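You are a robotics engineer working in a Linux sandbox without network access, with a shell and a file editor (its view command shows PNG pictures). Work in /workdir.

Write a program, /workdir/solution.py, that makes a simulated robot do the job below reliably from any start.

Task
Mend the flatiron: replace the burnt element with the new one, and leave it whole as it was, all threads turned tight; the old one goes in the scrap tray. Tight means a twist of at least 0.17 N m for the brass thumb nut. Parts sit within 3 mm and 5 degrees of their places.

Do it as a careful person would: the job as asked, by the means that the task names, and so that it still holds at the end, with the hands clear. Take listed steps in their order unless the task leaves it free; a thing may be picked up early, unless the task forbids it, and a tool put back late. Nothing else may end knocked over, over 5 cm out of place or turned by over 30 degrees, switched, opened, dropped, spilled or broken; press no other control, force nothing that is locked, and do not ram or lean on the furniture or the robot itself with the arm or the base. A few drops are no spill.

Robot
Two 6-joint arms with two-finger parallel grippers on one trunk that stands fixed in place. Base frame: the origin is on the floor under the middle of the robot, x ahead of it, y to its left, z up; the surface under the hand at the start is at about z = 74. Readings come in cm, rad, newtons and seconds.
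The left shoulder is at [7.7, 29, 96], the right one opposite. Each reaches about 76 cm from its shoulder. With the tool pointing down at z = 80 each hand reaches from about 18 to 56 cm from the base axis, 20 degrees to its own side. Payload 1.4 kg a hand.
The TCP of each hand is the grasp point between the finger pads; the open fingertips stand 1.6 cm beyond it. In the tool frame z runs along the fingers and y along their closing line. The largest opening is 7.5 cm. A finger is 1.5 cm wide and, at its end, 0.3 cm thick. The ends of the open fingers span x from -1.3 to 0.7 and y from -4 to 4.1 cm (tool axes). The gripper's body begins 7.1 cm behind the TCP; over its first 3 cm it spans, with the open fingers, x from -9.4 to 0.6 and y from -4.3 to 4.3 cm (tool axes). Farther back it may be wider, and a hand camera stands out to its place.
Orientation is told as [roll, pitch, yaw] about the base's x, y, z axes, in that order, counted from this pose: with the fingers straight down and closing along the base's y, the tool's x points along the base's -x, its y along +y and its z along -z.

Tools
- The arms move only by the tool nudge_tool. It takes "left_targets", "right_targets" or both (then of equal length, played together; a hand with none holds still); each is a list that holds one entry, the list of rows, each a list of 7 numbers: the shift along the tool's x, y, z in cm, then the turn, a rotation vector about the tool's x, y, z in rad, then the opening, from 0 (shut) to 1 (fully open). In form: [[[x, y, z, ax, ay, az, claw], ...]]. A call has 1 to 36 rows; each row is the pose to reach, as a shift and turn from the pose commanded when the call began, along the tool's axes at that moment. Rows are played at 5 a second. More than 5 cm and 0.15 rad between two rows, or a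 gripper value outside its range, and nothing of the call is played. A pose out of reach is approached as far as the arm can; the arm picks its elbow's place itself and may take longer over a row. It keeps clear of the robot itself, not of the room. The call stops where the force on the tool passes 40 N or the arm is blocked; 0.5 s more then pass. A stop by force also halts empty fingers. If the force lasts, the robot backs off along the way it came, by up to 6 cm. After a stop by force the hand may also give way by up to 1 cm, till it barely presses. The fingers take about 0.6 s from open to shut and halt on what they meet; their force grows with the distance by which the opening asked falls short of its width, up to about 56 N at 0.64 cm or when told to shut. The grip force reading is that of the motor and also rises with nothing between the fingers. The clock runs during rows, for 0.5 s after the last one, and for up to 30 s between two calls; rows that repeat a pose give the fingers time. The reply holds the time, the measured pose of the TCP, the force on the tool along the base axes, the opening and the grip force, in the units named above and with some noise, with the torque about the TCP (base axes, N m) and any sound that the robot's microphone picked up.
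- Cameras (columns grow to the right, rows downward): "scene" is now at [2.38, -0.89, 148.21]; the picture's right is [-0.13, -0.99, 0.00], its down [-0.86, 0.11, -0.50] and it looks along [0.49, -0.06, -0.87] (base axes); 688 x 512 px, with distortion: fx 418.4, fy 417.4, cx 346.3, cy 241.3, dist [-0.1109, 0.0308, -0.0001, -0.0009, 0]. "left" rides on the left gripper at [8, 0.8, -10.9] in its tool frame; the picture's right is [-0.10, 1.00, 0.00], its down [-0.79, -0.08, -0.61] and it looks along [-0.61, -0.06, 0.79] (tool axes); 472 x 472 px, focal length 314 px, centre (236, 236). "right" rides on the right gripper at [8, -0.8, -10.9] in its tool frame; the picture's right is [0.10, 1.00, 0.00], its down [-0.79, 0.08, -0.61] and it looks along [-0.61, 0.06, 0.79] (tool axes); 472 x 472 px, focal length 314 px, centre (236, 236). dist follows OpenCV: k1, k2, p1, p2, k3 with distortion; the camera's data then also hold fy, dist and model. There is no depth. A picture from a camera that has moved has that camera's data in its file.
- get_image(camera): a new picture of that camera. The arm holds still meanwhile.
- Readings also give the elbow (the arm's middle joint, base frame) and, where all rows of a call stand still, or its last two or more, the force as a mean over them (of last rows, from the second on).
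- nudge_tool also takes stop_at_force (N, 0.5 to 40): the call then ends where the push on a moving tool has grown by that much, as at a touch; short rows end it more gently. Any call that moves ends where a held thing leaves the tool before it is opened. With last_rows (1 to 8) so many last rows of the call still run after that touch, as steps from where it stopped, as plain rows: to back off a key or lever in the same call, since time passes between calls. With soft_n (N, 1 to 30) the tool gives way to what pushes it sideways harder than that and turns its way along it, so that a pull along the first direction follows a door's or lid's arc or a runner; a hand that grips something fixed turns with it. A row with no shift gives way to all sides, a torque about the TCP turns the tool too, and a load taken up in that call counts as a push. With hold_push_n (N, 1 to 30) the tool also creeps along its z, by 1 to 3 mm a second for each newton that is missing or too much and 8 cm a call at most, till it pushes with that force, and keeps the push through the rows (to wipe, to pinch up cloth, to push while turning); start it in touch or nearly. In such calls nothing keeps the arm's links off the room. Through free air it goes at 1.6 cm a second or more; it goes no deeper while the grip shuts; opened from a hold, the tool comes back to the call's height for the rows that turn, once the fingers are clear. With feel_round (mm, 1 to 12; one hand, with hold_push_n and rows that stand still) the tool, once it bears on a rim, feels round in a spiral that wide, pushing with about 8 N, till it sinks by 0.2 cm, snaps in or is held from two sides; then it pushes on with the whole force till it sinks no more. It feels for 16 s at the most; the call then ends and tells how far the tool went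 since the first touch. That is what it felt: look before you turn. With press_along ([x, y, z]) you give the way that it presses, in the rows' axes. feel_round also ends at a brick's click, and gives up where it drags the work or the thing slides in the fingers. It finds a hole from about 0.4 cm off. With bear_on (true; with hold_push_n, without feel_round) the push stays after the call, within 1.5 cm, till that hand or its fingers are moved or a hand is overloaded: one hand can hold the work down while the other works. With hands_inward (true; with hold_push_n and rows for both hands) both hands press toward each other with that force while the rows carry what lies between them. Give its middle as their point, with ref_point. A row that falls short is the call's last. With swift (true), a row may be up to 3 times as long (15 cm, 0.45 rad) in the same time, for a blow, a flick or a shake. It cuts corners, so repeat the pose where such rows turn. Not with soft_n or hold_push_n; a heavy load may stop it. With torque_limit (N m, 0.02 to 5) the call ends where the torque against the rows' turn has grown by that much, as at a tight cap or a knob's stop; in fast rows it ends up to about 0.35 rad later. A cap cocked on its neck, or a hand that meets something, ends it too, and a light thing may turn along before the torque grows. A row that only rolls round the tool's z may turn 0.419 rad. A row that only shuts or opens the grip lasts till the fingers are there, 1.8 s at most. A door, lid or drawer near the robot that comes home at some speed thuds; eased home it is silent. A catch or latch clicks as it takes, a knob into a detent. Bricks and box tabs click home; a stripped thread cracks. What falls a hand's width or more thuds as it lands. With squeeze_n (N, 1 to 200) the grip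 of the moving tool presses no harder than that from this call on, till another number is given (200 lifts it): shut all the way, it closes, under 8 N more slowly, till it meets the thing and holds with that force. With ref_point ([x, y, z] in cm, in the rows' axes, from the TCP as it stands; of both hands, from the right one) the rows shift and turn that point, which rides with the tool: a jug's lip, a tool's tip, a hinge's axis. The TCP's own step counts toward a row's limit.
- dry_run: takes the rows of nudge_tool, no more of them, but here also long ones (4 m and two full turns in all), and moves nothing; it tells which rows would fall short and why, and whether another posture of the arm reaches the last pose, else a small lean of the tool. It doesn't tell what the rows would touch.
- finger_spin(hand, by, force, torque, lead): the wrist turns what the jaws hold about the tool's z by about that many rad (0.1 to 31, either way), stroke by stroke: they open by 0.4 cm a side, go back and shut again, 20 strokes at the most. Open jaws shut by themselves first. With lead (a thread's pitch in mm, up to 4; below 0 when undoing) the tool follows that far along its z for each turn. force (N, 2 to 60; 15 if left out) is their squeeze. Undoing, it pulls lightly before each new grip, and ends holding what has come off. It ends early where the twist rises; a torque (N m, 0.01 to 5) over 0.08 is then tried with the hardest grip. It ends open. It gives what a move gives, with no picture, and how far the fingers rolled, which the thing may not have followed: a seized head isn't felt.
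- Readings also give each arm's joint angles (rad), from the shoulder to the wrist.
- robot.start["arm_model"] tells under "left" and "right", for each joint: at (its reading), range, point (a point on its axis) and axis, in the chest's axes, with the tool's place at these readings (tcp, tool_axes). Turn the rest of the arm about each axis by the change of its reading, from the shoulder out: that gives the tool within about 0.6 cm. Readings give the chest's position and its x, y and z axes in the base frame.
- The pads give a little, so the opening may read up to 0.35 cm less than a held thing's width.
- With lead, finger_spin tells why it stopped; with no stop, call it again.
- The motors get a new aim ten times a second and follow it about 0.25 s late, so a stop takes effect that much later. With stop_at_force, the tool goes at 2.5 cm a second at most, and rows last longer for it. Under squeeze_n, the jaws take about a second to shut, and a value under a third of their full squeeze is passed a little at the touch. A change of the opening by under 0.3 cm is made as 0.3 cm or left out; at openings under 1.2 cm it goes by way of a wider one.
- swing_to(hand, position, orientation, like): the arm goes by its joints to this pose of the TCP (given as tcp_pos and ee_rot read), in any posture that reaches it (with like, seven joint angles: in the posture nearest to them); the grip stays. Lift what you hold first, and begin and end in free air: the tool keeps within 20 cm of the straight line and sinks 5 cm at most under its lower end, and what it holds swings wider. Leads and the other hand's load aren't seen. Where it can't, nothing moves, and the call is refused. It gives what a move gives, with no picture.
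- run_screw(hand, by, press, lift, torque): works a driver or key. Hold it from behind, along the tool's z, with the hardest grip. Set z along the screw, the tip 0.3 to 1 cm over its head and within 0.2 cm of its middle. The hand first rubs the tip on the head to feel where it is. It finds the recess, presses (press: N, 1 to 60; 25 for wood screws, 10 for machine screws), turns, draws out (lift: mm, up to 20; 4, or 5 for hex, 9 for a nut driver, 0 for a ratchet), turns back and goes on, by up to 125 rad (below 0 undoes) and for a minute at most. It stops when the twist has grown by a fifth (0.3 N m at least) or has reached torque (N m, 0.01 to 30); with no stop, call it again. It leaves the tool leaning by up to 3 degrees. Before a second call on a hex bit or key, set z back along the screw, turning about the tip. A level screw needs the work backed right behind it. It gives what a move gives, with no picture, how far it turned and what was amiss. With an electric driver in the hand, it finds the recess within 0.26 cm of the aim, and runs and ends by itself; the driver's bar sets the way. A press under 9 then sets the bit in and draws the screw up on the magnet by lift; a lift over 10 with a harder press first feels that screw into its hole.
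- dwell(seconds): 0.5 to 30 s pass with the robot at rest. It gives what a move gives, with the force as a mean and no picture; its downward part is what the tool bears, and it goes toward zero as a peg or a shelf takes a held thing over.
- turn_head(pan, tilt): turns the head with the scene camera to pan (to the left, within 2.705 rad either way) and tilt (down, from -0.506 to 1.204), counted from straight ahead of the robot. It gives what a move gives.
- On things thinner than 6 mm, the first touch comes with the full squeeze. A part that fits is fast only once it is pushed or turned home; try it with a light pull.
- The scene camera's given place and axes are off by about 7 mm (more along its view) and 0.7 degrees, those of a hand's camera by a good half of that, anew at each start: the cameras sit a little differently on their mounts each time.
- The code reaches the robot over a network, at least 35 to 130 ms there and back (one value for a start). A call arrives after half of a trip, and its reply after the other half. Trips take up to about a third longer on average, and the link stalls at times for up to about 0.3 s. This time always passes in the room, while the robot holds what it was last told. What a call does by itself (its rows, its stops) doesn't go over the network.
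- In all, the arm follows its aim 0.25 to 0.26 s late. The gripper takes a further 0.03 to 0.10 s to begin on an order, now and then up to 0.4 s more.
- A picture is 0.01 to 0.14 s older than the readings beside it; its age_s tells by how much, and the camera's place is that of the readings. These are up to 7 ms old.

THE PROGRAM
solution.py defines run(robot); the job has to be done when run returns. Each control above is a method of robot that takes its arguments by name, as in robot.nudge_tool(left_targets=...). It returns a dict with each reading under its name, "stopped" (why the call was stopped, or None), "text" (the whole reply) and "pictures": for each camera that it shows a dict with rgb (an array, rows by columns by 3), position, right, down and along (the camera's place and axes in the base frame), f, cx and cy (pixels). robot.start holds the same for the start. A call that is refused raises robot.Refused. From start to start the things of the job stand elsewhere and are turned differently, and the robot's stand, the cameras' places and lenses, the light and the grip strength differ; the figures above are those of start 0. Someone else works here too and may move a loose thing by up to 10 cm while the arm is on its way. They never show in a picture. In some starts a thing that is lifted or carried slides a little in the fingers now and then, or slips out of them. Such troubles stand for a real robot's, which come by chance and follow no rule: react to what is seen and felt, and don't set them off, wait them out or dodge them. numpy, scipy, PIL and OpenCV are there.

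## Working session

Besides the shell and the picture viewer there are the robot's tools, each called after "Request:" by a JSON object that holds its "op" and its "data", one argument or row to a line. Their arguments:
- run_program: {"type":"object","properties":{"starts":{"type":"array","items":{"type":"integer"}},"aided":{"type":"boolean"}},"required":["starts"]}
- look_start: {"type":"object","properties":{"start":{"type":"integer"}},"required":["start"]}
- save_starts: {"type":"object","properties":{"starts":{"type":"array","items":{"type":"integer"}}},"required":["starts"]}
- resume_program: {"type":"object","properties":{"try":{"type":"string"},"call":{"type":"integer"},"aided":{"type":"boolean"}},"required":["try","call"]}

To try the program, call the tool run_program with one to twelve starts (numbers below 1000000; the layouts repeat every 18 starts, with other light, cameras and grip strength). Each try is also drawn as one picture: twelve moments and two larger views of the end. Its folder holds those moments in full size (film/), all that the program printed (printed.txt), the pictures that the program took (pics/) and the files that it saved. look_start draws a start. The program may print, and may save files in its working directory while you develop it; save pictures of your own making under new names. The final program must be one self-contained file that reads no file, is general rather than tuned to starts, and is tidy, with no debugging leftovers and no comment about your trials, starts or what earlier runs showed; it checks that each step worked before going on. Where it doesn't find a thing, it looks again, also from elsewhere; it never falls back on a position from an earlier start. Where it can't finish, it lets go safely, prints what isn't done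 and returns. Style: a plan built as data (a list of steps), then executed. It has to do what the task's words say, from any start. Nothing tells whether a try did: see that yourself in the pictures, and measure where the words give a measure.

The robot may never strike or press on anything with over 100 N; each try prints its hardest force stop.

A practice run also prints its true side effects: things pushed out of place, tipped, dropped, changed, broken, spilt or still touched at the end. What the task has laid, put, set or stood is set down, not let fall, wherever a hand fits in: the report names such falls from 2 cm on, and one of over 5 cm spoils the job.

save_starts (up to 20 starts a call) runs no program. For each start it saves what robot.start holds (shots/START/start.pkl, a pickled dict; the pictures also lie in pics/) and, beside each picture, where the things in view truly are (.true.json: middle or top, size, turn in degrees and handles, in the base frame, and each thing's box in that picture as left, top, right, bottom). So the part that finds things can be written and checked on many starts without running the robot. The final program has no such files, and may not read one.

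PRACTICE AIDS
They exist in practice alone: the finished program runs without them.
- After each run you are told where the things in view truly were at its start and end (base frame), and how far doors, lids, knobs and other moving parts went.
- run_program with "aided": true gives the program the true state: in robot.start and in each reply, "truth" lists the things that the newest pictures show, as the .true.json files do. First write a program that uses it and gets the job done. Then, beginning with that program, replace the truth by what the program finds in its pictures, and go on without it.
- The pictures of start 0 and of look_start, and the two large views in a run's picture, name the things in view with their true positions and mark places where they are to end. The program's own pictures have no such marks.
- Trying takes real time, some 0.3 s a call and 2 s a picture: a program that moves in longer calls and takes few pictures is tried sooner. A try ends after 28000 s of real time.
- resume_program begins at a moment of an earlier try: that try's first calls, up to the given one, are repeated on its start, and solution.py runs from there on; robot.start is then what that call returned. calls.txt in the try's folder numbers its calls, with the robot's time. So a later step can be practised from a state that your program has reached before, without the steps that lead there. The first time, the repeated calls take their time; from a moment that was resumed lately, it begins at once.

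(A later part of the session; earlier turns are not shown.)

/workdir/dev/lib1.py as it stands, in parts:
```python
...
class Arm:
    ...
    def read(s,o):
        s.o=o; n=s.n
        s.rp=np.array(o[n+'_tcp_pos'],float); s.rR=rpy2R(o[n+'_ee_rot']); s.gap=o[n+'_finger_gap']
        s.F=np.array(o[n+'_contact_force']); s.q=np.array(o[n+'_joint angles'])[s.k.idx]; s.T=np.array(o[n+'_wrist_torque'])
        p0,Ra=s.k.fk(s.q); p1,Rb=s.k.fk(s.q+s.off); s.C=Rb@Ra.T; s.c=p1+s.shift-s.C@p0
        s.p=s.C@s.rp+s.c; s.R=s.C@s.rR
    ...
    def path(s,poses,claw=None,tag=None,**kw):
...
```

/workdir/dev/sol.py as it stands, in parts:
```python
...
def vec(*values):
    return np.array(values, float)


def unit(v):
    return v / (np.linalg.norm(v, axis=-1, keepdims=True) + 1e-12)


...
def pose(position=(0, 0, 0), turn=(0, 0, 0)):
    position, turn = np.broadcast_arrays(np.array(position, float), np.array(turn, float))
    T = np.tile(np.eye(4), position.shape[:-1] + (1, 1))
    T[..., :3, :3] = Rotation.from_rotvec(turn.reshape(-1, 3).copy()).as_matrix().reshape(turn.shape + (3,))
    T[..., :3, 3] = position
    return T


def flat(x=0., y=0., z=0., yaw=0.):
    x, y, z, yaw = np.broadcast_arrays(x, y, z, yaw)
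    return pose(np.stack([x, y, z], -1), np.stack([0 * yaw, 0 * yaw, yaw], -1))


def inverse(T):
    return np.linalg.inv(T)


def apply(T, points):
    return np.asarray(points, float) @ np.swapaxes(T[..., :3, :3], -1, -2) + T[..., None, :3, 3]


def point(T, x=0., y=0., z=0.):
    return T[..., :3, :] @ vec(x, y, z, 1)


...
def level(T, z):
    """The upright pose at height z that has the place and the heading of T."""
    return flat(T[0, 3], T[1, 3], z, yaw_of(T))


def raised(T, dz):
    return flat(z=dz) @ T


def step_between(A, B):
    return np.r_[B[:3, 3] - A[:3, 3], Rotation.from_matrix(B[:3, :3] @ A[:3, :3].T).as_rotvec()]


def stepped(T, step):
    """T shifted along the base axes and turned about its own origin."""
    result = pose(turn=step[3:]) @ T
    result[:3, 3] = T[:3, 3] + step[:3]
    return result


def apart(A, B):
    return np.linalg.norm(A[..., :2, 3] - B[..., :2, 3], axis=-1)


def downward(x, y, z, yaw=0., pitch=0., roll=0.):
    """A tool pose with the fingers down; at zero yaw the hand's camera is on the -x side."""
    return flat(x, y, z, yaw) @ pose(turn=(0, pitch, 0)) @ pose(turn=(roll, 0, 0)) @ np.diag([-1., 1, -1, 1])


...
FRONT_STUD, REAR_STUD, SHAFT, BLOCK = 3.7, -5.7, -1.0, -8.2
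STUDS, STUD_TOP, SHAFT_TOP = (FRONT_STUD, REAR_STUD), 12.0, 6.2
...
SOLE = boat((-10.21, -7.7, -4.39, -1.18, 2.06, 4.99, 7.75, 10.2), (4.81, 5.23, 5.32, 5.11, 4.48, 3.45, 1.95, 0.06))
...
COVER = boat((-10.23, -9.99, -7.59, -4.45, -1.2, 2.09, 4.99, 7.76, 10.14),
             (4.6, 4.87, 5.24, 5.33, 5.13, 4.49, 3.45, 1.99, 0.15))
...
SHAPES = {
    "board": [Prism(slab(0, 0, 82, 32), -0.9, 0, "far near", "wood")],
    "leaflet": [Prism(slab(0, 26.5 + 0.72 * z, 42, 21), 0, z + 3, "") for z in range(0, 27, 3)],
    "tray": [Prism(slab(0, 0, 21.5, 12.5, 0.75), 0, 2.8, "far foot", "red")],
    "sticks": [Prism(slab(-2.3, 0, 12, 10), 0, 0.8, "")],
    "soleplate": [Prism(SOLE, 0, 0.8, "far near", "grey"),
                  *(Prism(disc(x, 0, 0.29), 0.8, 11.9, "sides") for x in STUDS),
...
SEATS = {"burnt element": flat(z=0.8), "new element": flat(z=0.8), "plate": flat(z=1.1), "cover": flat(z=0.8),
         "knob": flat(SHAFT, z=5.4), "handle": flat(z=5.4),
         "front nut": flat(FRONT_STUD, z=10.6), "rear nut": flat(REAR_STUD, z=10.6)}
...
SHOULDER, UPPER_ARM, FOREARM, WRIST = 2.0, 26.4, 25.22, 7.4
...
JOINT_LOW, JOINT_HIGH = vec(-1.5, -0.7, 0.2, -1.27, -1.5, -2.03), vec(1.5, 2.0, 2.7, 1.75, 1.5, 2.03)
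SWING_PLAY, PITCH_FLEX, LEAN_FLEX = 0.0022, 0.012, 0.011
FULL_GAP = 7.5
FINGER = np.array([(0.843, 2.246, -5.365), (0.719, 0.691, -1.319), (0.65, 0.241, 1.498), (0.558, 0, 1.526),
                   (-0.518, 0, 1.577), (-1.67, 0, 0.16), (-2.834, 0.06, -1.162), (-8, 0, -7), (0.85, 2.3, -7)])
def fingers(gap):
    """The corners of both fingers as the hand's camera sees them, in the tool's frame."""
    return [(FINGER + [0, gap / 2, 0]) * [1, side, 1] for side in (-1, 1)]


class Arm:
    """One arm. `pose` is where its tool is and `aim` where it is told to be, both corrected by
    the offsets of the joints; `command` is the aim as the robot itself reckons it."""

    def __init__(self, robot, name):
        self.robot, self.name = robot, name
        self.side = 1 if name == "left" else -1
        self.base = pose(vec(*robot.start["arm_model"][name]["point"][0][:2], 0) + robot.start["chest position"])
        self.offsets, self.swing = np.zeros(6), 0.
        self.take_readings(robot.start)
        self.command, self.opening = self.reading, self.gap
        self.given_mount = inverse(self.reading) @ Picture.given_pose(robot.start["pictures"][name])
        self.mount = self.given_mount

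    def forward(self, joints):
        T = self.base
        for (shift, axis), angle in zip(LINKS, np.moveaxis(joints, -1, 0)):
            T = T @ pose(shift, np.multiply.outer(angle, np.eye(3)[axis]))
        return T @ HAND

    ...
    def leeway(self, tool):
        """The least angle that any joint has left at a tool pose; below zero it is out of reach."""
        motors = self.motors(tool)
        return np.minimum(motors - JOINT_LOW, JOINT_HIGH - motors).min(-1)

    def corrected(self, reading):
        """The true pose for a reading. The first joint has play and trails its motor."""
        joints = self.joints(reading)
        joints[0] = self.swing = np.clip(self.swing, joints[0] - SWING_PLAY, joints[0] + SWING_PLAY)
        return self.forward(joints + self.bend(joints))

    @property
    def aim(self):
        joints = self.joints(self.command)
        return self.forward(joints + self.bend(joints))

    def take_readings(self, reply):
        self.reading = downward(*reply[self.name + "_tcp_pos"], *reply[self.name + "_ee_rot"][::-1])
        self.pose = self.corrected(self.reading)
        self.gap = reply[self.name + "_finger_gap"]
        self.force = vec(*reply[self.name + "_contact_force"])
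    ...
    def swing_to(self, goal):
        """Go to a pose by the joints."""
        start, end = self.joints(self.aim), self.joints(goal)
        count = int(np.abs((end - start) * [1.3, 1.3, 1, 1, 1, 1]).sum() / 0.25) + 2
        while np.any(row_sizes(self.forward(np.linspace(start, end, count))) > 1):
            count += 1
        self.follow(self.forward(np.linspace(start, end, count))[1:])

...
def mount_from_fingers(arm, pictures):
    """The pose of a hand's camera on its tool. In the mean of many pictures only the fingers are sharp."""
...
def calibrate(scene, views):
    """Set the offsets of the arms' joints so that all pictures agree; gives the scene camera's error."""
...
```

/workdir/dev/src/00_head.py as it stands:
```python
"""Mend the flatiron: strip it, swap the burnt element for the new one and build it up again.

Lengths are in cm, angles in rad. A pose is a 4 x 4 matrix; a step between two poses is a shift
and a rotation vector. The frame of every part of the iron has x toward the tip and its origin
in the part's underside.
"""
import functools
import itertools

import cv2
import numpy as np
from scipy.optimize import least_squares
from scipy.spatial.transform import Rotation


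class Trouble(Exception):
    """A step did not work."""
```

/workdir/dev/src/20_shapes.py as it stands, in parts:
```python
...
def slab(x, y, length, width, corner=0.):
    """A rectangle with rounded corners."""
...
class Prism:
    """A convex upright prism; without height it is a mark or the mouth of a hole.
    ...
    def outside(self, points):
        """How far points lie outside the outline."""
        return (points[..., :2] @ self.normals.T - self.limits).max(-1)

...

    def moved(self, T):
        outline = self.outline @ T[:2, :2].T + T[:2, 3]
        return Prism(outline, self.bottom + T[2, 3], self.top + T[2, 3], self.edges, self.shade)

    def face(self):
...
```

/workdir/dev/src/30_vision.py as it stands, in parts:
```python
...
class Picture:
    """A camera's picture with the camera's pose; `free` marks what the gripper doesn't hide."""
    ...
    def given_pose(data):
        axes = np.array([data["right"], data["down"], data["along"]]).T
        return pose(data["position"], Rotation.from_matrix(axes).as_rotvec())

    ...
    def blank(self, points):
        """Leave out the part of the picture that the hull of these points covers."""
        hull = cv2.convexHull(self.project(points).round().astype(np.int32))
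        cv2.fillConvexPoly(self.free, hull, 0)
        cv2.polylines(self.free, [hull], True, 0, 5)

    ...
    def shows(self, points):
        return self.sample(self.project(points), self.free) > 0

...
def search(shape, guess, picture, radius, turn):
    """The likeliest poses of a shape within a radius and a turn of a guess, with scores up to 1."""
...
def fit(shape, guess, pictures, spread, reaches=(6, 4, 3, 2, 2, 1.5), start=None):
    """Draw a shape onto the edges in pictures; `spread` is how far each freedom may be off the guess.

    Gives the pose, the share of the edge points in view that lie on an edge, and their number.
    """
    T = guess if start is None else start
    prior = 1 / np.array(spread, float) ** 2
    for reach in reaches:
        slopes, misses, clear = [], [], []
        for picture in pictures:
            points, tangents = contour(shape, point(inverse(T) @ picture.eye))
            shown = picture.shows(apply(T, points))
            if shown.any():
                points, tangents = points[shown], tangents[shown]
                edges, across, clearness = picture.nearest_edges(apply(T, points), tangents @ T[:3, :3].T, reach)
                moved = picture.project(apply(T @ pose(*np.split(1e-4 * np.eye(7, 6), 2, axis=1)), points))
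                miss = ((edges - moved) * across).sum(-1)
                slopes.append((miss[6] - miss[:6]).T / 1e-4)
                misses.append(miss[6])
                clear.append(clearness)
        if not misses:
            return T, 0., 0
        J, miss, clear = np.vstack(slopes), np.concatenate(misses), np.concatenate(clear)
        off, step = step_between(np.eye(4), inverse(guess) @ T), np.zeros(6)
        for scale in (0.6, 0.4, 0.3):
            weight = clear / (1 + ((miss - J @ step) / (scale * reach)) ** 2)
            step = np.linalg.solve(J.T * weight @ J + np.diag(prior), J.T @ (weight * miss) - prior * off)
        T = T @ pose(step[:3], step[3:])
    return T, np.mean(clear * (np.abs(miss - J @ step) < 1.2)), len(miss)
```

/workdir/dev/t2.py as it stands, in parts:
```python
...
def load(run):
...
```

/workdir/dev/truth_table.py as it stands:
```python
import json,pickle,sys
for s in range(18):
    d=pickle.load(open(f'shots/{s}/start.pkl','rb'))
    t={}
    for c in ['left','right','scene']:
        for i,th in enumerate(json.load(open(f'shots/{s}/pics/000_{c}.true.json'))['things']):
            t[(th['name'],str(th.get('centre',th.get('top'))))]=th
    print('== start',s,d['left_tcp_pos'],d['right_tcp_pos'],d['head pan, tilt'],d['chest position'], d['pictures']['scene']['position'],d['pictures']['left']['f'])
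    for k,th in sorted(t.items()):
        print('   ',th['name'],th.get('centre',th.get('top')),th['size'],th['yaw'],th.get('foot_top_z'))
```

```bash
cd /workdir; python dev/truth_table.py | grep -E "==|soleplate|board|tray|new el" | sed -E 's/(== start [0-9]+).*/\1/; s/\] \[[^]]*\]/]/; s/(None|\[[0-9. ,]*\])$//' | awk '/==/{printf "\n"}{printf "%s", $0}' | sed 's/  */ /g'; cat dev/t7.py dev/t6.py
```

```text
== start 0 iron repair board [34.2, -8.8, 74.8] -91.0 new element [43.9, -39.2, 76.6] -91.0 scrap tray [43.5, 20.1, 76.3] -91.0 soleplate [40.8, -5.1, 80.9] -92.0 
== start 1 iron repair board [39.5, -16.5, 74.8] -87.0 new element [51.2, -46.2, 76.6] -87.0 scrap tray [46.9, 12.9, 76.3] -87.0 soleplate [35.2, -12.1, 80.9] -50.0 
== start 2 iron repair board [34.0, -8.3, 74.8] -89.0 new element [44.7, -38.4, 76.6] -89.0 scrap tray [42.3, 20.9, 76.3] -89.0 soleplate [38.6, -1.7, 80.9] -89.0 
== start 3 iron repair board [44.3, -7.5, 74.8] -87.0 new element [55.8, -37.3, 76.6] -87.0 scrap tray [51.9, 21.9, 76.3] -87.0 soleplate [41.1, -1.8, 80.9] -86.0 
== start 4 iron repair board [37.9, -6.7, 74.8] -88.0 new element [49.1, -36.6, 76.6] -88.0 scrap tray [45.8, 22.6, 76.3] -88.0 soleplate [43.9, -1.7, 80.9] -73.0 
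== start 5 iron repair board [48.5, -16.7, 74.8] -93.0 new element [57.0, -47.4, 76.6] -93.0 scrap tray [59.0, 11.9, 76.3] -93.0 soleplate [42.3, -11.0, 80.9] -93.0 
== start 6 iron repair board [43.7, -17.6, 74.8] -88.0 new element [54.9, -47.5, 76.6] -88.0 scrap tray [51.6, 11.7, 76.3] -88.0 soleplate [42.1, -13.1, 80.9] -45.0 
== start 7 iron repair board [48.3, -17.6, 74.8] -90.0 new element [58.3, -47.9, 76.6] -90.0 scrap tray [57.2, 11.4, 76.3] -90.0 soleplate [49.0, -13.1, 80.9] -85.0 
== start 8 iron repair board [39.3, -1.7, 74.8] -94.0 new element [47.0, -32.7, 76.6] -94.0 scrap tray [50.6, 26.5, 76.3] -94.0 soleplate [45.9, 2.5, 80.9] -98.0 
== start 9 iron repair board [35.2, -16.6, 74.8] -87.0 new element [46.7, -46.4, 76.6] -87.0 scrap tray [42.7, 12.8, 76.3] -87.0 soleplate [40.5, -9.9, 80.9] -89.0 
== start 10 iron repair board [33.4, -18.4, 74.8] -90.0 new element [43.5, -48.7, 76.6] -90.0 scrap tray [42.4, 10.6, 76.3] -90.0 soleplate [39.9, -13.1, 80.9] -82.0 
== start 11 iron repair board [35.2, -18.0, 74.8] -85.0 new element [48.0, -47.3, 76.6] -85.0 scrap tray [41.6, 11.7, 76.3] -85.0 soleplate [35.6, -12.2, 80.9] -72.0 
== start 12 iron repair board [39.5, -6.5, 74.8] -88.0 new element [50.7, -36.4, 76.6] -88.0 scrap tray [47.3, 22.8, 76.3] -88.0 soleplate [37.7, -0.8, 80.9] -77.0 
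== start 13 iron repair board [37.5, -13.8, 74.8] -91.0 new element [46.8, -44.3, 76.6] -91.0 scrap tray [47.2, 15.0, 76.3] -91.0 soleplate [38.3, -8.5, 80.9] -104.0 
== start 14 iron repair board [42.7, -10.4, 74.8] -138.0 new element [26.8, -38.0, 76.6] -138.0 soleplate [42.7, -3.7, 80.9] -140.0 
== start 15 iron repair board [42.6, -8.0, 74.8] -95.0 new element [50.0, -39.1, 76.6] -95.0 scrap tray [54.1, 20.1, 76.3] -95.0 soleplate [46.3, -3.3, 80.9] -101.0 
== start 16 iron repair board [40.4, -17.9, 74.8] -89.0 new element [51.1, -48.0, 76.6] -89.0 scrap tray [48.7, 11.3, 76.3] -89.0 soleplate [35.4, -7.0, 80.9] -89.0 
== start 17 iron repair board [51.8, -17.1, 74.8] -91.0 new element [61.1, -47.6, 76.6] -91.0 scrap tray [61.5, 11.7, 76.3] -91.0 soleplate [48.0, -12.2, 80.9] -81.0 from vis import *
import glob,json
IRON=SHAPES['soleplate']+[p.moved(SEATS[n]) for n in('cover','knob','handle','front nut','rear nut') for p in SHAPES[n]]
def png(f):
    d=json.load(open(f[:-3]+'json')); d['rgb']=cv2.imread(f)[...,::-1]; d['dist']=np.array(d['dist']); return Picture(d)
if __name__=='__main__':
  ims=[]
  for s in(18,19,21,23,24,25,26,29,31,32,33,35):
    P=png(sorted(glob.glob(f'runs/016_start{s}/pics/*scene.png'))[1]); t=time.time(); out=[]; items=[]
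    G=flat(42,-10,74.9,-np.pi/2)
    for n,S,z,r,turn in(('board',SHAPES['board'],74.9,30,np.pi/2),('iron',IRON,74.9,42,np.pi),('tray',SHAPES['tray'],74.9,45,np.pi/2),('el',SHAPES['new element'],75.7,45,np.pi)):
        c=search(S,level(G,z),P,r,turn); T,q,k=fit(S,c[0][1],[P],[1,1,.05,.002,.002,.1])
        if n=='board': G=T
        out.append('%s %.1f %.1f %.0f s%.2f/%.2f q%.2f'%(n,*T[:2,3],np.degrees(yaw_of(T)),c[0][0],c[1][0],q)); items.append((S,T))
    print(s,' | '.join(out),round(time.time()-t,1)); ims.append(draw(P,items,1.3))
  sheet(ims,'view/m1.png')
from t2 import *
for run in sys.argv[1:]:
    start,rec,A=load(run); t=time.time()
    for r in rec:
        if r['arm']!='scene': r['m']=A[r['arm']].motors(r['P'].tool)
    err=calibrate(rec[0]['P'],{a:[r['P'] for r in rec if r['arm']==n and r['tag'][:3]=='cal' and int(r['tag'][3:])<12] for n,a in A.items()})
    for r in rec:
        if r['arm']=='scene': r['P'].eye=r['P'].given@err
        else: a=A[r['arm']]; r['P'].tool=a.forward(r['m']+a.bend(r['m'])); r['P'].eye=r['P'].tool@a.mount
    print(run,round(time.time()-t),[np.degrees(a.offsets) for a in A.values()],step_between(np.eye(4),err)*[1,1,1,57,57,57])
    T={t['name']:t for t in start['truth']+rec[0]['truth']}
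    pickle.dump((T,[(r['arm'],r['tag'],r['P']) for r in rec]),open(f'dev/pics_{run}.pkl','wb'))
```

```bash
cd /workdir; python - <<'EOF'
import re
def sub(f,a,b,n=1):
    s=open(f).read(); assert a in s,(f,a); open(f,'w').write(s.replace(a,b,n))
sub('dev/src/00_head.py','import functools','import collections\nimport functools')
f='dev/src/10_geometry.py'
sub(f,'def apart(A, B):','''def line(A, B, stride):
    """Poses on the straight way from A, left out, to B."""
    step = step_between(A, B)
    count = int(max(np.linalg.norm(step[:3]) / stride, np.linalg.norm(step[3:]) / 0.12)) + 1
    return [stepped(A, step * (k + 1) / count) for k in range(count)]


def apart(A, B):''')
sub('dev/src/20_shapes.py','''    def moved(self, T):
        outline = self.outline @ T[:2, :2].T + T[:2, 3]
        return Prism(outline, self.bottom + T[2, 3], self.top + T[2, 3], self.edges, self.shade)
''','''    def moved(self, T, shown=True):
        outline = self.outline @ T[:2, :2].T + T[:2, 3]
        return Prism(outline, self.bottom + T[2, 3], self.top + T[2, 3], *([self.edges, self.shade] if shown else [""]))

    def corners(self):
        return np.array([(x, y, z) for x, y in self.outline for z in (self.bottom, self.top)])
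''')
f='dev/src/25_parts.py'
sub(f,'''    "leaflet": [Prism(slab(0, 26.5 + 0.72 * z, 42, 21), 0, z + 3, "") for z in range(0, 27, 3)],
''','')
sub(f,'''    "sticks": [Prism(slab(-2.3, 0, 12, 10), 0, 0.8, "")],
''','')
open(f,'a').write('''
# How far above its seat a part meets the studs or the shaft, and its weight in N.
ENTRY = {"burnt element": 11.2, "new element": 11.2, "plate": 10.9, "cover": 8.0, "knob": 0.8, "handle": 6.6,
         "front nut": 1.4, "rear nut": 1.4}
WEIGHT = {"soleplate": 3., "burnt element": 0.5, "new element": 0.5, "plate": 4., "cover": 2., "knob": 0.1,
          "handle": 0.7, "front nut": 0.2, "rear nut": 0.2}

# The room that a loose thing takes up; that of the board is the leaflet behind it.
BULK = {
    "robot": [Prism(slab(-12, 0, 50, 90), 0, 200)],
    "board": [Prism(slab(0, 26.5 + 0.72 * z, 42, 21), 0, z + 3) for z in range(0, 27, 3)],
    "sticks": [Prism(slab(-2.3, 0, 12, 10), 0, 0.8)],
    "tray": SHAPES["tray"],
    "soleplate": [Prism(SOLE, 0, 5.4), Prism(slab(-1.2, 0, 13.6, 4), 5.4, 12.6)],
    "burnt element": [Prism(SOLE * 0.93, 0, 2)],
    "new element": [Prism(SOLE * 0.93, 0, 2)],
    "plate": [Prism(SOLE * [1.05, 0.9] + [0.4, 0], -0.3, 2), Prism(slab(SHAFT, 0, 4, 4), 2, 5.1)],
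    "cover": [Prism(COVER, 0, 4.6)],
    "knob": [Prism(slab(0, 0, 4.5, 4.5), 0, 1.3)],
    "handle": [Prism(slab(-1.25, 0, 13.5, 4.5), 0, 5.2)],
    "front nut": [Prism(slab(0, 0, 3.5, 3.5), 0, 1.6)],
    "rear nut": [Prism(slab(0, 0, 3.5, 3.5), 0, 1.6)],
}
BOARD_TOP, STICK_HEIGHT, TRAY_FLOOR = 74.9, 0.8, 0.35


class Hold(collections.namedtuple("Hold", "spot yaw pitch width opening")):
    """A way to grip a part: where the pads touch, how the hand is turned, and the fingers' gaps."""

    @property
    def tool(self):
        return downward(*self.spot, self.yaw, self.pitch) @ pose((0, 0, -1.0))


# The first hold of a part is the one that keeps the hand clear of the studs.
ACROSS, ALONG = np.pi, np.pi / 2
ELEMENT_HOLDS = [Hold((BLOCK, 0.7, 1.25), ALONG, 0.22, 1.67, 2.9), Hold((BLOCK, 0, 1.25), ACROSS, 0, 3.3, 5.2)]
NUT_HOLDS = [Hold((0, 0, 1.15), yaw, 0, 2.4, 3.8) for yaw in (ALONG, ACROSS)]
HOLDS = {
    "soleplate": [Hold((SHAFT, 0, 9.5), ACROSS, 0, 2.56, 4.4)],
    "burnt element": ELEMENT_HOLDS,
    "new element": ELEMENT_HOLDS,
    "plate": [Hold((SHAFT, 0.1, 1.6), ALONG, 0.17, 3.58, 5.0), Hold((SHAFT, 0, 1.6), ACROSS, 0, 3.58, 5.2)],
    "cover": [Hold((SHAFT, 0, 4.3), ACROSS, 0, 4.5, 6.2)],
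    "knob": [Hold((0, 0, 0.9), yaw, 0, 3.9, 5.6) for yaw in (ACROSS, ALONG)],
    "handle": [Hold((SHAFT, 0, 4.1), ACROSS, 0, 2.56, 4.2)],
    "front nut": NUT_HOLDS,
    "rear nut": NUT_HOLDS,
}
WEDGE = Hold((-5, 0.1, 1.7), ALONG, 0.17, 6.0, 2.6)
''')
f='dev/src/30_vision.py'
sub(f,'Gives the pose, the share of the edge points in view that lie on an edge, and their number.','Gives the pose, the share of the edge points in view that lie on an edge, and the share in view.')
sub(f,'slopes, misses, clear = [], [], []','slopes, misses, clear, in_view = [], [], [], []')
sub(f,'            if shown.any():','            in_view.extend(shown)\n            if shown.any():')
sub(f,'return T, 0., 0\n','return T, 0., 0.\n')
sub(f,'< 1.2)), len(miss)','< 1.2)), np.mean(in_view)')
f='dev/src/40_arm.py'
s=open(f).read()
i=s.index('    @property\n    def aim'); 
s=s[:i]+'''    def sag(self, motors):
        """How far the load in the hand turns each joint."""
        heights = self.forward(motors[:, None] + 1e-3 * np.eye(7, 6))[..., 2, 3]
        return self.load * (heights[:, :6] - heights[:, 6:]) / 1e-3 / STIFFNESS

    def take_readings(self, reply):
        self.reading = downward(*reply[self.name + "_tcp_pos"], *reply[self.name + "_ee_rot"][::-1])
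        self.pose = self.corrected(self.reading)
        self.gap = reply[self.name + "_finger_gap"]
        self.twist = reply[self.name + "_wrist_torque"][2]
        self.reply = reply

    def reset_aim(self):
        """In free air, tell the robot outright to stay where it is, so that its command is known."""
        position, orientation, joints = (list(self.reply[f"{self.name}_{key}"])
                                         for key in ("tcp_pos", "ee_rot", "joint angles"))
        self.command, self.aim = self.reading, self.pose
        self.take_readings(self.robot.swing_to(hand=self.name, position=position, orientation=orientation, like=joints))

    def follow(self, aims, **options):
        """Play these aims, one a row."""
        motors = self.motors(np.array(aims))
        commands = self.forward(np.clip(motors + self.sag(motors), JOINT_LOW, JOINT_HIGH))
        for first in range(0, len(commands), 36):
            batch = commands[first:first + 36]
            rows = [[*step_between(np.eye(4), inverse(self.command) @ T).tolist(), min(self.opening / FULL_GAP, 1.)]
                    for T in batch]
            reply = self.robot.nudge_tool(**{self.name + "_targets": [rows]}, **options)
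            self.take_readings(reply)
            self.command, self.aim = batch[-1], aims[first + len(batch) - 1]
            if reply["stopped"]:
                self.command, self.aim = self.reading, self.pose
                raise Trouble(f"the {self.name} arm was stopped: {reply['stopped']}")

    def swing(self, poses, pace=4.):
        """Go through poses by the joints, starting and ending gently."""
        corners = self.joints(np.array([self.aim, *poses]))
        joints = np.vstack([np.linspace(a, b, 6) for a, b in zip(corners, corners[1:])])
        steps = np.array([step_between(A, B) for A, B in itertools.pairwise(self.forward(joints))])
        sizes = np.maximum(np.linalg.norm(steps[:, :3], axis=1) / pace, np.linalg.norm(steps[:, 3:], axis=1) / 0.13)
        clock = np.r_[0, np.cumsum(sizes + 1e-6)]
        rows = np.linspace(-0.6, clock[-1] + 0.6, int(clock[-1] + 1.2) + 2)[1:]
        self.follow(self.forward(np.array([np.interp(rows, clock, angles) for angles in joints.T]).T))

    def steer(self, target, gain=1., pace=1.):
        """One straight move to a target, aimed beyond it by as much as the tool now trails."""
        goal = stepped(self.pose, gain * step_between(self.pose, target))
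        lag = np.clip(step_between(self.pose, self.aim), -MOST_LAG, MOST_LAG)
        self.follow(line(self.aim, stepped(goal, lag), pace))

    def miss(self, target):
        return np.linalg.norm(step_between(self.pose, target) * [1, 1, 1, 8, 8, 8])

    def glide(self, goal, tolerance=0.15):
        """Go straight to a goal in short moves, then close in on it."""
        for waypoint in line(self.pose, goal, 2.5):
            self.steer(waypoint)
            if self.miss(waypoint) > 1.8:
                raise Trouble(f"the {self.name} hand is held up")
        for attempt in range(6):
            if self.miss(goal) < tolerance * (1 + attempt / 5):
                return
            self.steer(goal, 0.7)
        if self.miss(goal) > tolerance + 0.45:
            raise Trouble(f"the {self.name} hand doesn't get to its place")

    def wiggle(self, radius=0.25):
        angles = np.arange(1, 7) * np.pi / 3
        self.follow([*(flat(radius * np.cos(angles), radius * np.sin(angles)) @ self.aim), self.aim])

    def set_fingers(self, opening, squeeze=200):
        self.opening = opening
        self.follow([self.aim], squeeze_n=squeeze)

    def hull(self):
        """Points on the hand and on what it holds, in the tool's frame."""
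        hand = hand_hull(max(self.gap, self.opening))
        return np.vstack([hand, apply(self.grasp, footprint(self.held))]) if self.held else hand

    def photograph(self):
        data = self.robot.get_image(camera=self.name)["pictures"][self.name]
        self.pose = self.corrected(Picture.given_pose(data) @ inverse(self.given_mount))
        return self.develop(data)

    def develop(self, data):
        picture = Picture(data, self.mount)
        for finger in fingers(self.gap):
            picture.blank(finger[1:7])
            picture.blank(finger[[0, 1, 6, 7, 8]])
        picture.blank(np.array([(0.8, y, z) for y in (-7, 7) for z in (-5.6, -10)]))
        picture.tool, picture.eye = self.pose, self.pose @ self.mount
        return picture
'''
open(f,'w').write(s)
sub(f,'FULL_GAP = 7.5\n','STIFFNESS = vec(8000, 8000, 8000, 2000, 1000, 1000)\nMOST_LAG = vec(1.2, 1.2, 1.5, 0.06, 0.06, 0.06)\nFULL_GAP = 7.5\n')
sub(f,'class Arm:','''def hand_hull(gap):
    """Points on the outside of the hand, in the tool's frame."""
    finger = [(0, 0.3, 1.6), (0.7, 0.8, -1.5), (-3, 0.3, -1.2), (0.8, 2.3, -5), (-5.5, 0.3, -4)]
    return np.array([(x, side * (gap / 2 + y), z) for x, y, z in finger for side in (-1, 1)]
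                    + [(x, y, -6.8) for x in (-9.4, -6, -2.6, 0.8) for y in (-5.5, -2, 2, 5.5)]
                    + [(x, y, -8.8) for x in (4, 7, 10) for y in (-3, 0, 3)]
                    + [(0, 0, 1.6), (-9.4, -4, -24), (-9.4, 4, -24)])


class Arm:''')
sub(f,'''the offsets of the joints; `command` is the aim as the robot itself reckons it."""''','''the offsets of the joints; `command` is the aim as the robot itself reckons it. `grasp` is
    the pose of the `held` thing in the tool's frame, and `load` its weight."""''')
sub(f,'''        self.command, self.opening = self.reading, self.gap
''','''        self.command, self.aim, self.opening = self.reading, self.pose, self.gap
        self.held, self.hold, self.grasp, self.load = None, None, None, 0.
        self.rest = downward(25, 40.5 * self.side, 100, 0.5 * self.side)
''')
sub(f,'self.offsets, self.swing = np.zeros(6), 0.','self.offsets, self.heading = np.zeros(6), 0.')
sub(f,'joints[0] = self.swing = np.clip(self.swing,','joints[0] = self.heading = np.clip(self.heading,')
sub(f,'''        """The least angle that any joint has left at a tool pose; below zero it is out of reach."""
        motors = self.motors(tool)
        return np.minimum(motors - JOINT_LOW, JOINT_HIGH - motors).min(-1)''','''        """Roughly how far the tool could go on from a pose; below zero it is out of reach."""
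        motors = self.motors(tool)
        stretch = (UPPER_ARM + FOREARM) * (np.cos(JOINT_LOW[2] / 2) - np.cos(motors[..., 2] / 2))
        return np.minimum(stretch, 12 * np.minimum(motors - JOINT_LOW, JOINT_HIGH - motors).min(-1))''')
EOF
cat > dev/src/50_bench.py <<'EOF'


# --------------------------------------------------------------------------------- the bench

@functools.cache
def footprint(name):
    """Points spread over the underside of the room that a thing takes up."""
    prism = BULK[name][0]
    rim = np.vstack([prism.outline, prism.rim[::8]])
    spots = np.vstack([rim, prism.rim[::12] * [1, 0]])
    return np.c_[spots, np.full(len(spots), prism.bottom)]


def clearance(points, prisms):
    """The least distance of each set of points from the prisms."""
    return np.min([np.maximum(prism.outside(points), points[..., 2] - prism.top).min(-1) for prism in prisms], axis=0)


class Bench:
    """The robot and what it knows: the `places` of the loose things, the `seats` of the parts
    that ride on a `carrier`, and the `spots` that are kept free to lay things on."""

    def __init__(self, robot):
        self.robot = robot
        self.arms = self.right, self.left = Arm(robot, "right"), Arm(robot, "left")
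        self.scene_error = np.eye(4)
        self.places, self.spots, self.home = {"robot": np.eye(4)}, {}, None
        self.carrier = {name: "soleplate" for name in SEATS if name != "new element"}
        self.seats = dict(SEATS)
        self.random = np.random.default_rng(0)

    @property
    def floor(self):
        return self.places["board"][2, 3]

    def root(self, name):
        return self.carrier.get(name, name)

    def riders(self, name):
        return [rider for rider in self.carrier if self.carrier[rider] == name]

    def pose_of(self, name):
        return self.places[self.carrier[name]] @ self.seats[name] if name in self.carrier else self.places[name]

    def shape(self, name, only=None):
        """A loose thing with its riders. With `only`, the other parts just hide that one."""
        members = [(name, np.eye(4))] + [(rider, self.seats[rider]) for rider in self.riders(name)]
        return [prism.moved(seat, only in (None, member)) for member, seat in members for prism in SHAPES[member]]

    def attach(self, name, carrier, seat):
        self.places.pop(name, None)
        self.carrier[name], self.seats[name] = carrier, seat

    def detach(self, name):
        self.places[name] = self.pose_of(name)
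        self.carrier.pop(name, None)

    def obstacles(self, *ignored, spots=()):
        ignored = {*ignored, *(arm.held for arm in self.arms)}
        return [prism.moved(T) for name, T in [*self.places.items(), *spots] if name not in ignored
                for prism in BULK[name]]

    def free_spots(self, name, obstacles, count=4000):
        """Random poses of a thing on the board, with the room that is left round it."""
        spots = self.places["board"] @ flat(*self.random.uniform([-40, -15, 0, -2], [40, 15, 0, 2], (count, 4)).T)
        inside = 1 - SHAPES["board"][0].outside(apply(inverse(self.places["board"]) @ spots, footprint(name))).max(-1)
        spots, inside = spots[inside > 0.5], inside[inside > 0.5]
        room = np.minimum(inside, clearance(apply(spots, footprint(name)), obstacles))
        return spots[room > 0.5], room[room > 0.5]


# ---------------------------------------------------------------------------------- planning

AMPLE = 2.5
BENEATH = {"new element": "sticks", "plate": "burnt element", "burnt element": "tray"}


def reach_ease(arm, tools, lift=5.):
    return np.minimum(arm.leeway(tools), arm.leeway(raised(tools, lift)))


def hold_ease(bench, arm, name, hold, places):
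    """The margin, of reach and of room, with which a hand can take a thing at these places."""
    tools = places @ hold.tool
    room = clearance(apply(tools, hand_hull(hold.opening)), bench.obstacles(name, BENEATH.get(name)))
    return np.minimum(np.minimum(reach_ease(arm, tools), room), AMPLE)


def work_at(name):
    """The tool poses, each with its gap and lift, that the right hand takes up at a thing's spot."""
    if name == "soleplate":
        return [(SEATS[part] @ HOLDS[part][0].tool, HOLDS[part][0].opening, ENTRY[part] + 4.5) for part in SEATS]
    holds = [HOLDS[name][0]] + [WEDGE._replace(opening=WEDGE.width)] * (name == "plate")
    return [(hold.tool, hold.opening, 5.) for hold in holds]


def work_hull(name):
    return np.vstack([apply(tool, hand_hull(gap)) for tool, gap, _ in work_at(name)])


def work_ease(bench, name, spots, obstacles):
    ease = np.min([reach_ease(bench.right, spots @ tool, lift) for tool, _, lift in work_at(name)], axis=0)
    near = ease > 0
    ease[near] = np.minimum(ease[near], clearance(apply(spots[near], work_hull(name)), obstacles))
    return np.minimum(ease, AMPLE)


def work_spots(bench, name, obstacles):
    """Free spots at which the right hand can work on a thing, with their margins."""
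    spots, room = bench.free_spots(name, obstacles, 12000 if len(footprint(name)) > 20 else 2500)
    ease = np.minimum(room, work_ease(bench, name, spots, obstacles))
    return spots[ease > 0.5], ease[ease > 0.5]


def spot_for(bench, name):
    """The spot kept for a thing, or a new one if something lies there now."""
    spot, obstacles = bench.spots.get(name), bench.obstacles(name)
    if spot is None or clearance(apply(spot, np.vstack([footprint(name), work_hull(name)])), obstacles) < 0.2:
        spots, ease = work_spots(bench, name, obstacles)
        if not len(spots):
            raise Trouble(f"there is no room for the {name}")
        unclaimed = clearance(apply(spots, footprint(name)), bench.obstacles(name, spots=bench.spots.items()))
        bench.spots[name] = spots[np.argmax(ease + np.clip(unclaimed, 0, 2 * AMPLE))]
    return bench.spots[name]


def lay_out(choices, random):
    """Give each thing in turn one of its spots; gives the least margin and the spots."""
    spots, margin = {}, AMPLE
    for name, (options, ease, points) in choices.items():
        for other, spot in spots.items():
            relative = inverse(spot) @ options
            ease = np.min([ease, clearance(apply(relative, points), BULK[other]),
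                           clearance(apply(inverse(relative), choices[other][2]), BULK[name])], axis=0)
            options, ease = options[ease > 0], ease[ease > 0]
        if not len(options):
            return 0., spots
        best = np.argmax(ease + random.uniform(0, 0.7, len(ease)))
        spots[name], margin = options[best], min(margin, ease[best])
    return margin, spots


def arrange(bench):
    """Choose where the iron is worked on, at best where it stands, and where its parts wait."""
    names = ["soleplate", "plate", "cover", "new element", "handle", "knob", "front nut", "rear nut"]
    if hold_ease(bench, bench.right, "new element", ELEMENT_HOLDS[0], bench.places["new element"]) > 1:
        names.remove("new element")
    obstacles, home = bench.obstacles("soleplate"), bench.places["soleplate"][None]
    moved = {name: (*work_spots(bench, name, obstacles), np.vstack([footprint(name), work_hull(name)]))
             for name in names}
    unmoved = {**moved, "soleplate": (home, work_ease(bench, "soleplate", home, obstacles), moved["soleplate"][2])}
    best = 0.
    for attempt in range(200):
        margin, spots = lay_out(unmoved if attempt < 15 else moved, bench.random)
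        if margin > best:
            best, bench.spots = margin, spots
        if best > 2 - attempt / 150:
            return
    raise Trouble("there is no room to work on the board")


def needed_lift(bench, points):
    """How far each set of points has to rise to pass over the board and everything on it."""
    lifts = [np.where(prism.outside(points) < 1.8, prism.top, bench.floor) + 1.8 - points[..., 2]
             for prism in bench.obstacles()]
    return np.maximum(np.max(lifts, axis=(0, -1)), 0)


def route(bench, arm, goal):
    """A low way to a goal, from straight over the tool to straight over the goal."""
    direct = arm.forward(np.linspace(arm.joints(arm.aim), arm.joints(goal), 31))
    outward = unit((direct[:, :3, 3] - arm.base[:3, 3]) * [1, 1, 0]) * np.sin(np.linspace(0, np.pi, 31))[:, None]
    ways = []
    for detour in (0, -4, 4, -9, 9, -15):
        way = pose(detour * outward) @ direct
        lift = np.pad(needed_lift(bench, apply(way, arm.hull())), 2)
        lift = np.max([lift[k:k + 31] for k in range(5)], axis=0)
        lift = np.minimum(np.maximum.accumulate(lift), np.maximum.accumulate(lift[::-1])[::-1])
        way = raised(way, lift)
        if arm.leeway(way[1:]).min() > 0:
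            ways.append((lift.max() + 0.4 * abs(detour), way))
    if not ways or arm.leeway(goal) < 0:
        raise Trouble(f"the {arm.name} hand has no free way")
    return min(ways, key=lambda entry: entry[0])[1]


def travel(bench, arm, goal):
    """Move a hand through free air; the other one first gets out of the way."""
    if goal is not arm.rest:
        withdraw(bench, *(other for other in bench.arms if other is not arm))
    way, pace = route(bench, arm, goal), 2.5 if arm.held else 4.
    if way[0][2, 3] > arm.aim[2, 3] + 1:
        arm.follow(line(arm.aim, way[0], 2.))
    arm.swing(way, pace)
    if way[-1][2, 3] > goal[2, 3] + 0.2:
        arm.follow(line(arm.aim, goal, 2.))


def withdraw(bench, *arms):
    for arm in arms or bench.arms:
        if arm.miss(arm.rest) > 3:
            travel(bench, arm, arm.rest)
EOF
cat > dev/src/60_looking.py <<'EOF'


# ----------------------------------------------------------------------------------- looking

ROUND = ("knob", "front nut", "rear nut")
LYING, STANDING, UNSURE = ([1, 1, z, tilt, tilt, 0.1] for z, tilt in ((0.02, 0.001), (0.05, 0.002), (0.7, 0.02)))


def sightings(bench, arm, target, margin=2.5):
    """Random tool poses in free air from which a hand's camera sees a point. A held thing stays level."""
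    count, draw = 4000, bench.random.uniform
    if arm.held:
        tools = flat(yaw=draw(-0.3, 0.3, count)) @ arm.aim
    else:
        heading = np.arctan2(*(target - arm.base[:3, 3])[1::-1])
        tools = (flat(yaw=heading + draw(-1.7, 1.7, count))
                 @ pose(turn=draw([-0.5, -0.7, 0], [0.5, 0.2, 0], (count, 3))) @ downward(0, 0, 0))
    sights = apply(arm.mount, draw([-0.3, -0.6, 1], [0.3, -0.1, 1], (count, 3)) * draw(17, 48, (count, 1)))
    tools[:, :3, 3] = target - np.einsum("nab,nb->na", tools[:, :3, :3], sights)
    tools = tools[(arm.leeway(tools) > 1.2) & (tools[:, 2, 3] < 108)]
    hull = apply(tools, arm.hull())
    tools = tools[np.minimum(clearance(hull, bench.obstacles()), hull[..., 2].min(-1) - bench.floor) > margin]
    if not len(tools):
        raise Trouble(f"the {arm.name} camera has no view")
    return tools


def snapshot(bench, arm):
    """A picture of the bench from a hand at rest, less what the hand holds."""
    arm.follow([arm.aim])
    return without_held(bench, arm, arm.photograph())


def without_held(bench, arm, picture):
    for prism in bench.shape(arm.held) if arm.held else []:
        picture.blank(apply(picture.tool @ arm.grasp, prism.corners()))
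    return picture


def views(bench, arm, name, count, radius):
    """Pictures from different sides that show the most of a thing and of a rim round it."""
    corners = apply(bench.places[name], np.vstack([prism.corners() for prism in BULK[name]]))
    middle = corners.mean(0)
    points = corners + radius * unit((corners - middle) * [1, 1, 0])
    tools = sightings(bench, arm, middle)
    eyes = point(tools @ arm.mount)
    frame = without_held(bench, arm, arm.develop(bench.robot.start["pictures"][arm.name]))
    merit = (frame.shows(apply(frame.tool @ inverse(tools), points)).mean(1)
             - 0.012 * np.linalg.norm(eyes - middle, axis=1) + 0.5 * unit(eyes - middle)[:, 2])
    pictures = []
    for _ in range(count):
        best = np.argmax(merit - 0.08 * np.abs(arm.joints(tools) - arm.joints(arm.aim)).max(1))
        merit += 0.025 * np.minimum(np.linalg.norm((eyes - eyes[best])[:, :2], axis=1), 12)
        travel(bench, arm, tools[best])
        pictures.append(snapshot(bench, arm))
    return pictures


def overview(bench):
    withdraw(bench)
    picture = Picture(bench.robot.get_image(camera="scene")["pictures"]["scene"])
    picture.eye = picture.given @ bench.scene_error
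    return picture


def recognise(bench, name, pictures, radius, turn, spread=STANDING, guess=None):
    """Seek a loose thing round its last place, and note where it is; tells whether it was found."""
    shape, guess = bench.shape(name), bench.places[name] if guess is None else guess
    if name in ROUND:
        turn, spread = 0, [*LYING[:5], 1e-4]
    lean, trials = inverse(level(guess, guess[2, 3])) @ guess, []
    for score, T in search(shape, guess, pictures[-1], radius, turn):
        T, share, in_view = fit(shape, T @ lean, pictures[-1:], spread)
        trials.append(((score / max(in_view, 0.4) + share * min(in_view / 0.25, 1)) / 2, T))
    merit, T = max(trials, key=lambda trial: trial[0])
    T, share, _ = fit(shape, T, pictures, spread)
    found = min(merit, share) > 0.5
    if found:
        bench.places[name] = T
    return found


def glance(bench, arm, name):
    """Look for a loose thing from where the hand is."""
    return recognise(bench, name, [snapshot(bench, arm)], 1.5, 0.12)


def locate(bench, arm, name):
    """Find a loose thing from close by; if it is gone, seek it with the head's camera and from afar."""
    def from_near():
        return recognise(bench, name, views(bench, arm, name, 2, 1.5), 4, 0.2, UNSURE)

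    def from_head():
        return recognise(bench, name, [overview(bench)], 42, np.pi, LYING, lying @ flat(*point(inverse(lying) @ board)))

    def from_afar():
        bench.places[name] = lying
        return any(recognise(bench, name, [picture], 14, np.pi) for picture in views(bench, arm, name, 3, 12))

    board, lying = bench.places["board"], level(bench.places[name], bench.floor)
    if not (from_near() or from_head() and from_near() or from_afar() and from_near()):
        raise Trouble(f"the {name} is not to be seen")


def check_grasp(bench, arm):
    """See how the held thing lies in the fingers."""
    if abs(arm.gap - arm.hold.width) > 0.5:
        raise Trouble(f"the {arm.held} has slipped")
    shape, picture = bench.shape(arm.held), arm.photograph()
    spread = [0.3, 0.3, 0.03, 0.01, 0.01, 1e-4] if arm.held in ROUND else [0.3, 0.3, 0.1, 0.03, 0.03, 0.03]
    slides = [(0, 0, 0), *itertools.product((0, -0.5, 0.5), (0, 0.4), (0, -0.12, 0.12))]
    trials = []
    for x, z, turn in slides:
        guess = arm.pose @ pose((x, 0, z + 1), (0, turn, 0)) @ pose((0, 0, -1)) @ arm.grasp
        trials.append(fit(shape, guess, [picture], spread, (12, 8, 6, 4, 3, 2, 2)))
        if trials[-1][1] > 0.75:
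            break
    T, share, _ = max(trials, key=lambda trial: trial[1])
    if share > 0.4:
        arm.grasp = inverse(arm.pose) @ T
    return picture


def sits(bench, name, pictures):
    """Whether pictures show a part in its seat."""
    carrier = bench.carrier[name]
    place, seat = bench.places[carrier], bench.seats[name]
    spread = [0.3, 0.3, 0.3] + [1e-4 if name in ROUND else 0.02] * 3
    T, share, _ = fit(bench.shape(carrier, name), place, pictures, spread)
    off = step_between(place @ seat, T @ seat)
    return share > 0.45 and np.linalg.norm(off[:3]) < 0.4 and np.linalg.norm(off[3:]) < 0.08


# ------------------------------------------------------------------------------------ survey

def find_things(bench, floor=BOARD_TOP):
    """Find the board and what lies on it with the head's camera."""
    picture, guess = overview(bench), flat(42, -10, floor, -np.pi / 2)
    for name, height, radius, turn in [("board", 0, 30, np.pi / 2), ("soleplate", 0, 42, np.pi),
                                       ("tray", 0, 45, np.pi / 2), ("new element", STICK_HEIGHT, 45, np.pi)]:
        if not recognise(bench, name, [picture], radius, turn, LYING, level(guess, floor + height)):
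            pan, tilt = bench.robot.start["head pan, tilt"] + bench.random.uniform(-0.15, 0.15, 2)
            bench.robot.turn_head(pan=float(pan), tilt=float(tilt))
            raise Trouble(f"the {name} is not to be seen")
        guess = bench.places["board"] = level(bench.places["board"], floor)
    bench.places["sticks"] = level(bench.places["new element"], floor)


def clear_view(bench):
    for arm in bench.arms:
        arm.reset_aim()
        arm.swing([arm.rest])


def tour(bench, arm, count=12):
    """Pictures of the leaflet and the iron from postures that differ as much as they can."""
    tools = sightings(bench, arm, point(bench.places["board"], 0, 12, 2), 7)
    tools = tools[apply(tools, arm.hull())[..., 2].min(1) > bench.floor + STUD_TOP + 4.5]
    joints, chosen, pictures, mounts = arm.joints(tools), [0], [], []
    while len(chosen) < count:
        chosen.append(np.linalg.norm((joints[:, None] - joints[chosen]) / joints.std(0), axis=2).min(1).argmax())
    while chosen:
        chosen.sort(key=lambda k: -np.abs(joints[k] - arm.joints(arm.aim)).max())
        arm.swing([tools[chosen.pop()]])
        pictures.append(snapshot(bench, arm))
        mounts.append(step_between(arm.given_mount, inverse(arm.reading) @ pictures[-1].given))
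    arm.swing([arm.rest])
    return pictures


def calibrate_arms(bench):
    scene, pictures = overview(bench), {arm: tour(bench, arm) for arm in bench.arms}
    for arm in bench.arms:
        arm.mount = mount_from_fingers(arm, pictures[arm])
    bench.scene_error = calibrate(scene, pictures)


def measure_things(bench):
    locate(bench, bench.right, "soleplate")
    bench.home = bench.places["soleplate"]
    find_things(bench, bench.home[2, 3])
    bench.places["soleplate"] = bench.home
    locate(bench, bench.right, "new element")
EOF
cat dev/t2.py; python - <<'EOF'
import pickle,numpy as np,sys
sys.path.insert(0,'/workdir/dev')
from sol import *
np.set_printoptions(precision=3,suppress=True,linewidth=200)
for s in(18,19,21):
    st,rec=pickle.load(open(f'/workdir/runs/016_start{s}/rec.pkl','rb'))
    if s==18: print({k:v for k,v in st.items() if k not in('pictures','truth','arm_model','text')})
    for n in('left','right'):
        r=downward(*st[n+'_tcp_pos'],*st[n+'_ee_rot'][::-1]); m=inverse(r)@Picture.given_pose(st['pictures'][n])
        D=np.array([step_between(m,inverse(q['reading'])@Picture.given_pose(q['pic'])) for q in rec if q['arm']==n])*[1,1,1,57,57,57]
        print(n,m[:3,3],np.median(D,0),D.std(0))
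EOF
```

```text
import sys,pickle,time; sys.path.insert(0,'dev')
from sol import *
np.set_printoptions(precision=2,suppress=True,linewidth=200)
def load(run):
    start,rec=pickle.load(open(f'runs/{run}/rec.pkl','rb'))
    class R: pass
    R.start=start; A={n:Arm(R,n) for n in('left','right')}
    for n,a in A.items():
        rs=[r for r in rec if r['arm']==n]
        a.mount=a.given_mount=stepped(a.given_mount,np.mean([step_between(a.given_mount,inverse(r['reading'])@Picture.given_pose(r['pic'])) for r in rs],0))
        T,q,c=fit([Wire(f[:7]) for f in fingers(rs[0]['gap'])],np.eye(4),[Picture({**rs[0]['pic'],'rgb':np.mean([r['pic']['rgb'] for r in rs[:18]],0)},a.mount)],[.6]*3+[.01]*3,(30,20,15,10,6,4,3,2))
        a.mount=inverse(T)@a.mount; a.q=q
    for r in rec:
        if r['arm']=='scene': r['P']=Picture(r['pic']); continue
        a=A[r['arm']]; a.gap=r['gap']; a.pose=a.corrected(Picture.given_pose(r['pic'])@inverse(a.given_mount)); r['P']=a.develop(r['pic'])
    return start,rec,A
if __name__=='__main__':
  for run in sys.argv[1:]:
    start,rec,A=load(run); rec=rec[:-1]
    t=time.time(); num,rays=matches([r['P'] for r in rec]); print(run,len(num),time.time()-t,np.bincount(num.ravel())[0],[(a.q.round(2),step_between(a.given_mount,a.mount)*[1,1,1,57,57,57]) for a in A.values()])
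    pickle.dump((num,rays),open(f'dev/m_{run}.pkl','wb'))
    P=rec[30]['P']; im=P.rgb.copy(); im[P.free==0]+=[0,60,0]; P=rec[3]['P']; im2=P.rgb.copy(); im2[P.free==0]+=[0,60,0]; cv2.imwrite('view/m1.png',np.hstack([im,im2])[...,::-1])
{'stopped': None, 'clock': 0.0, 'left_tcp_pos': [30.91, 12.45, 100.64], 'left_ee_rot': [-0.005, -0.002, -0.003], 'left_contact_force': [0.6, -0.1, 0.3], 'left_wrist_torque': [0.0, -0.04, 0.03], 'left_finger_gap': 7.5, 'left_gripper_force': 0.1, 'left_joint angles': [0.538, 0.271, 0.0, 1.412, 1.456, 1.566, 0.534], 'left_elbow': [13.81, 25.4, 121.41], 'right_tcp_pos': [25.39, -10.03, 100.61], 'right_ee_rot': [0.007, 0.0, 0.002], 'right_contact_force': [-0.9, -0.1, 1.3], 'right_wrist_torque': [0.02, -0.03, 0.01], 'right_finger_gap': 7.5, 'right_gripper_force': 0.0, 'right_joint angles': [0.696, 0.147, 0.0, 1.564, 1.426, 1.566, 0.695], 'right_elbow': [10.51, -26.17, 122.09], 'chest position': [0.0, 0.0, 95.99], 'chest axes': [[1.0, 0.0, 0.0], [0.0, 1.0, 0.0], [0.0, 0.0, 1.0]], 'head pan, tilt': [-0.155, 1.042]}
left [  8.011   0.771 -10.93 ] [-0.003 -0.016  0.023 -0.096 -0.015 -0.015] [0.034 0.024 0.017 0.061 0.039 0.047]
right [  7.992  -0.697 -10.965] [-0.019 -0.059  0.021  0.04   0.037  0.019] [0.047 0.052 0.025 0.043 0.041 0.049]
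left [  7.989   0.78  -10.918] [ 0.002  0.017  0.017 -0.01  -0.006  0.041] [0.023 0.039 0.033 0.059 0.065 0.072]
right [  8.112  -0.754 -10.953] [-0.072  0.038 -0.031  0.016  0.04   0.03 ] [0.06  0.075 0.033 0.069 0.055 0.064]
left [  8.028   0.739 -10.909] [-0.019  0.018 -0.001 -0.021  0.037  0.09 ] [0.037 0.036 0.03  0.055 0.073 0.087]
right [  7.966  -0.697 -10.875] [-0.05  -0.04  -0.009 -0.014  0.055  0.006] [0.056 0.04  0.034 0.139 0.039 0.073]
```

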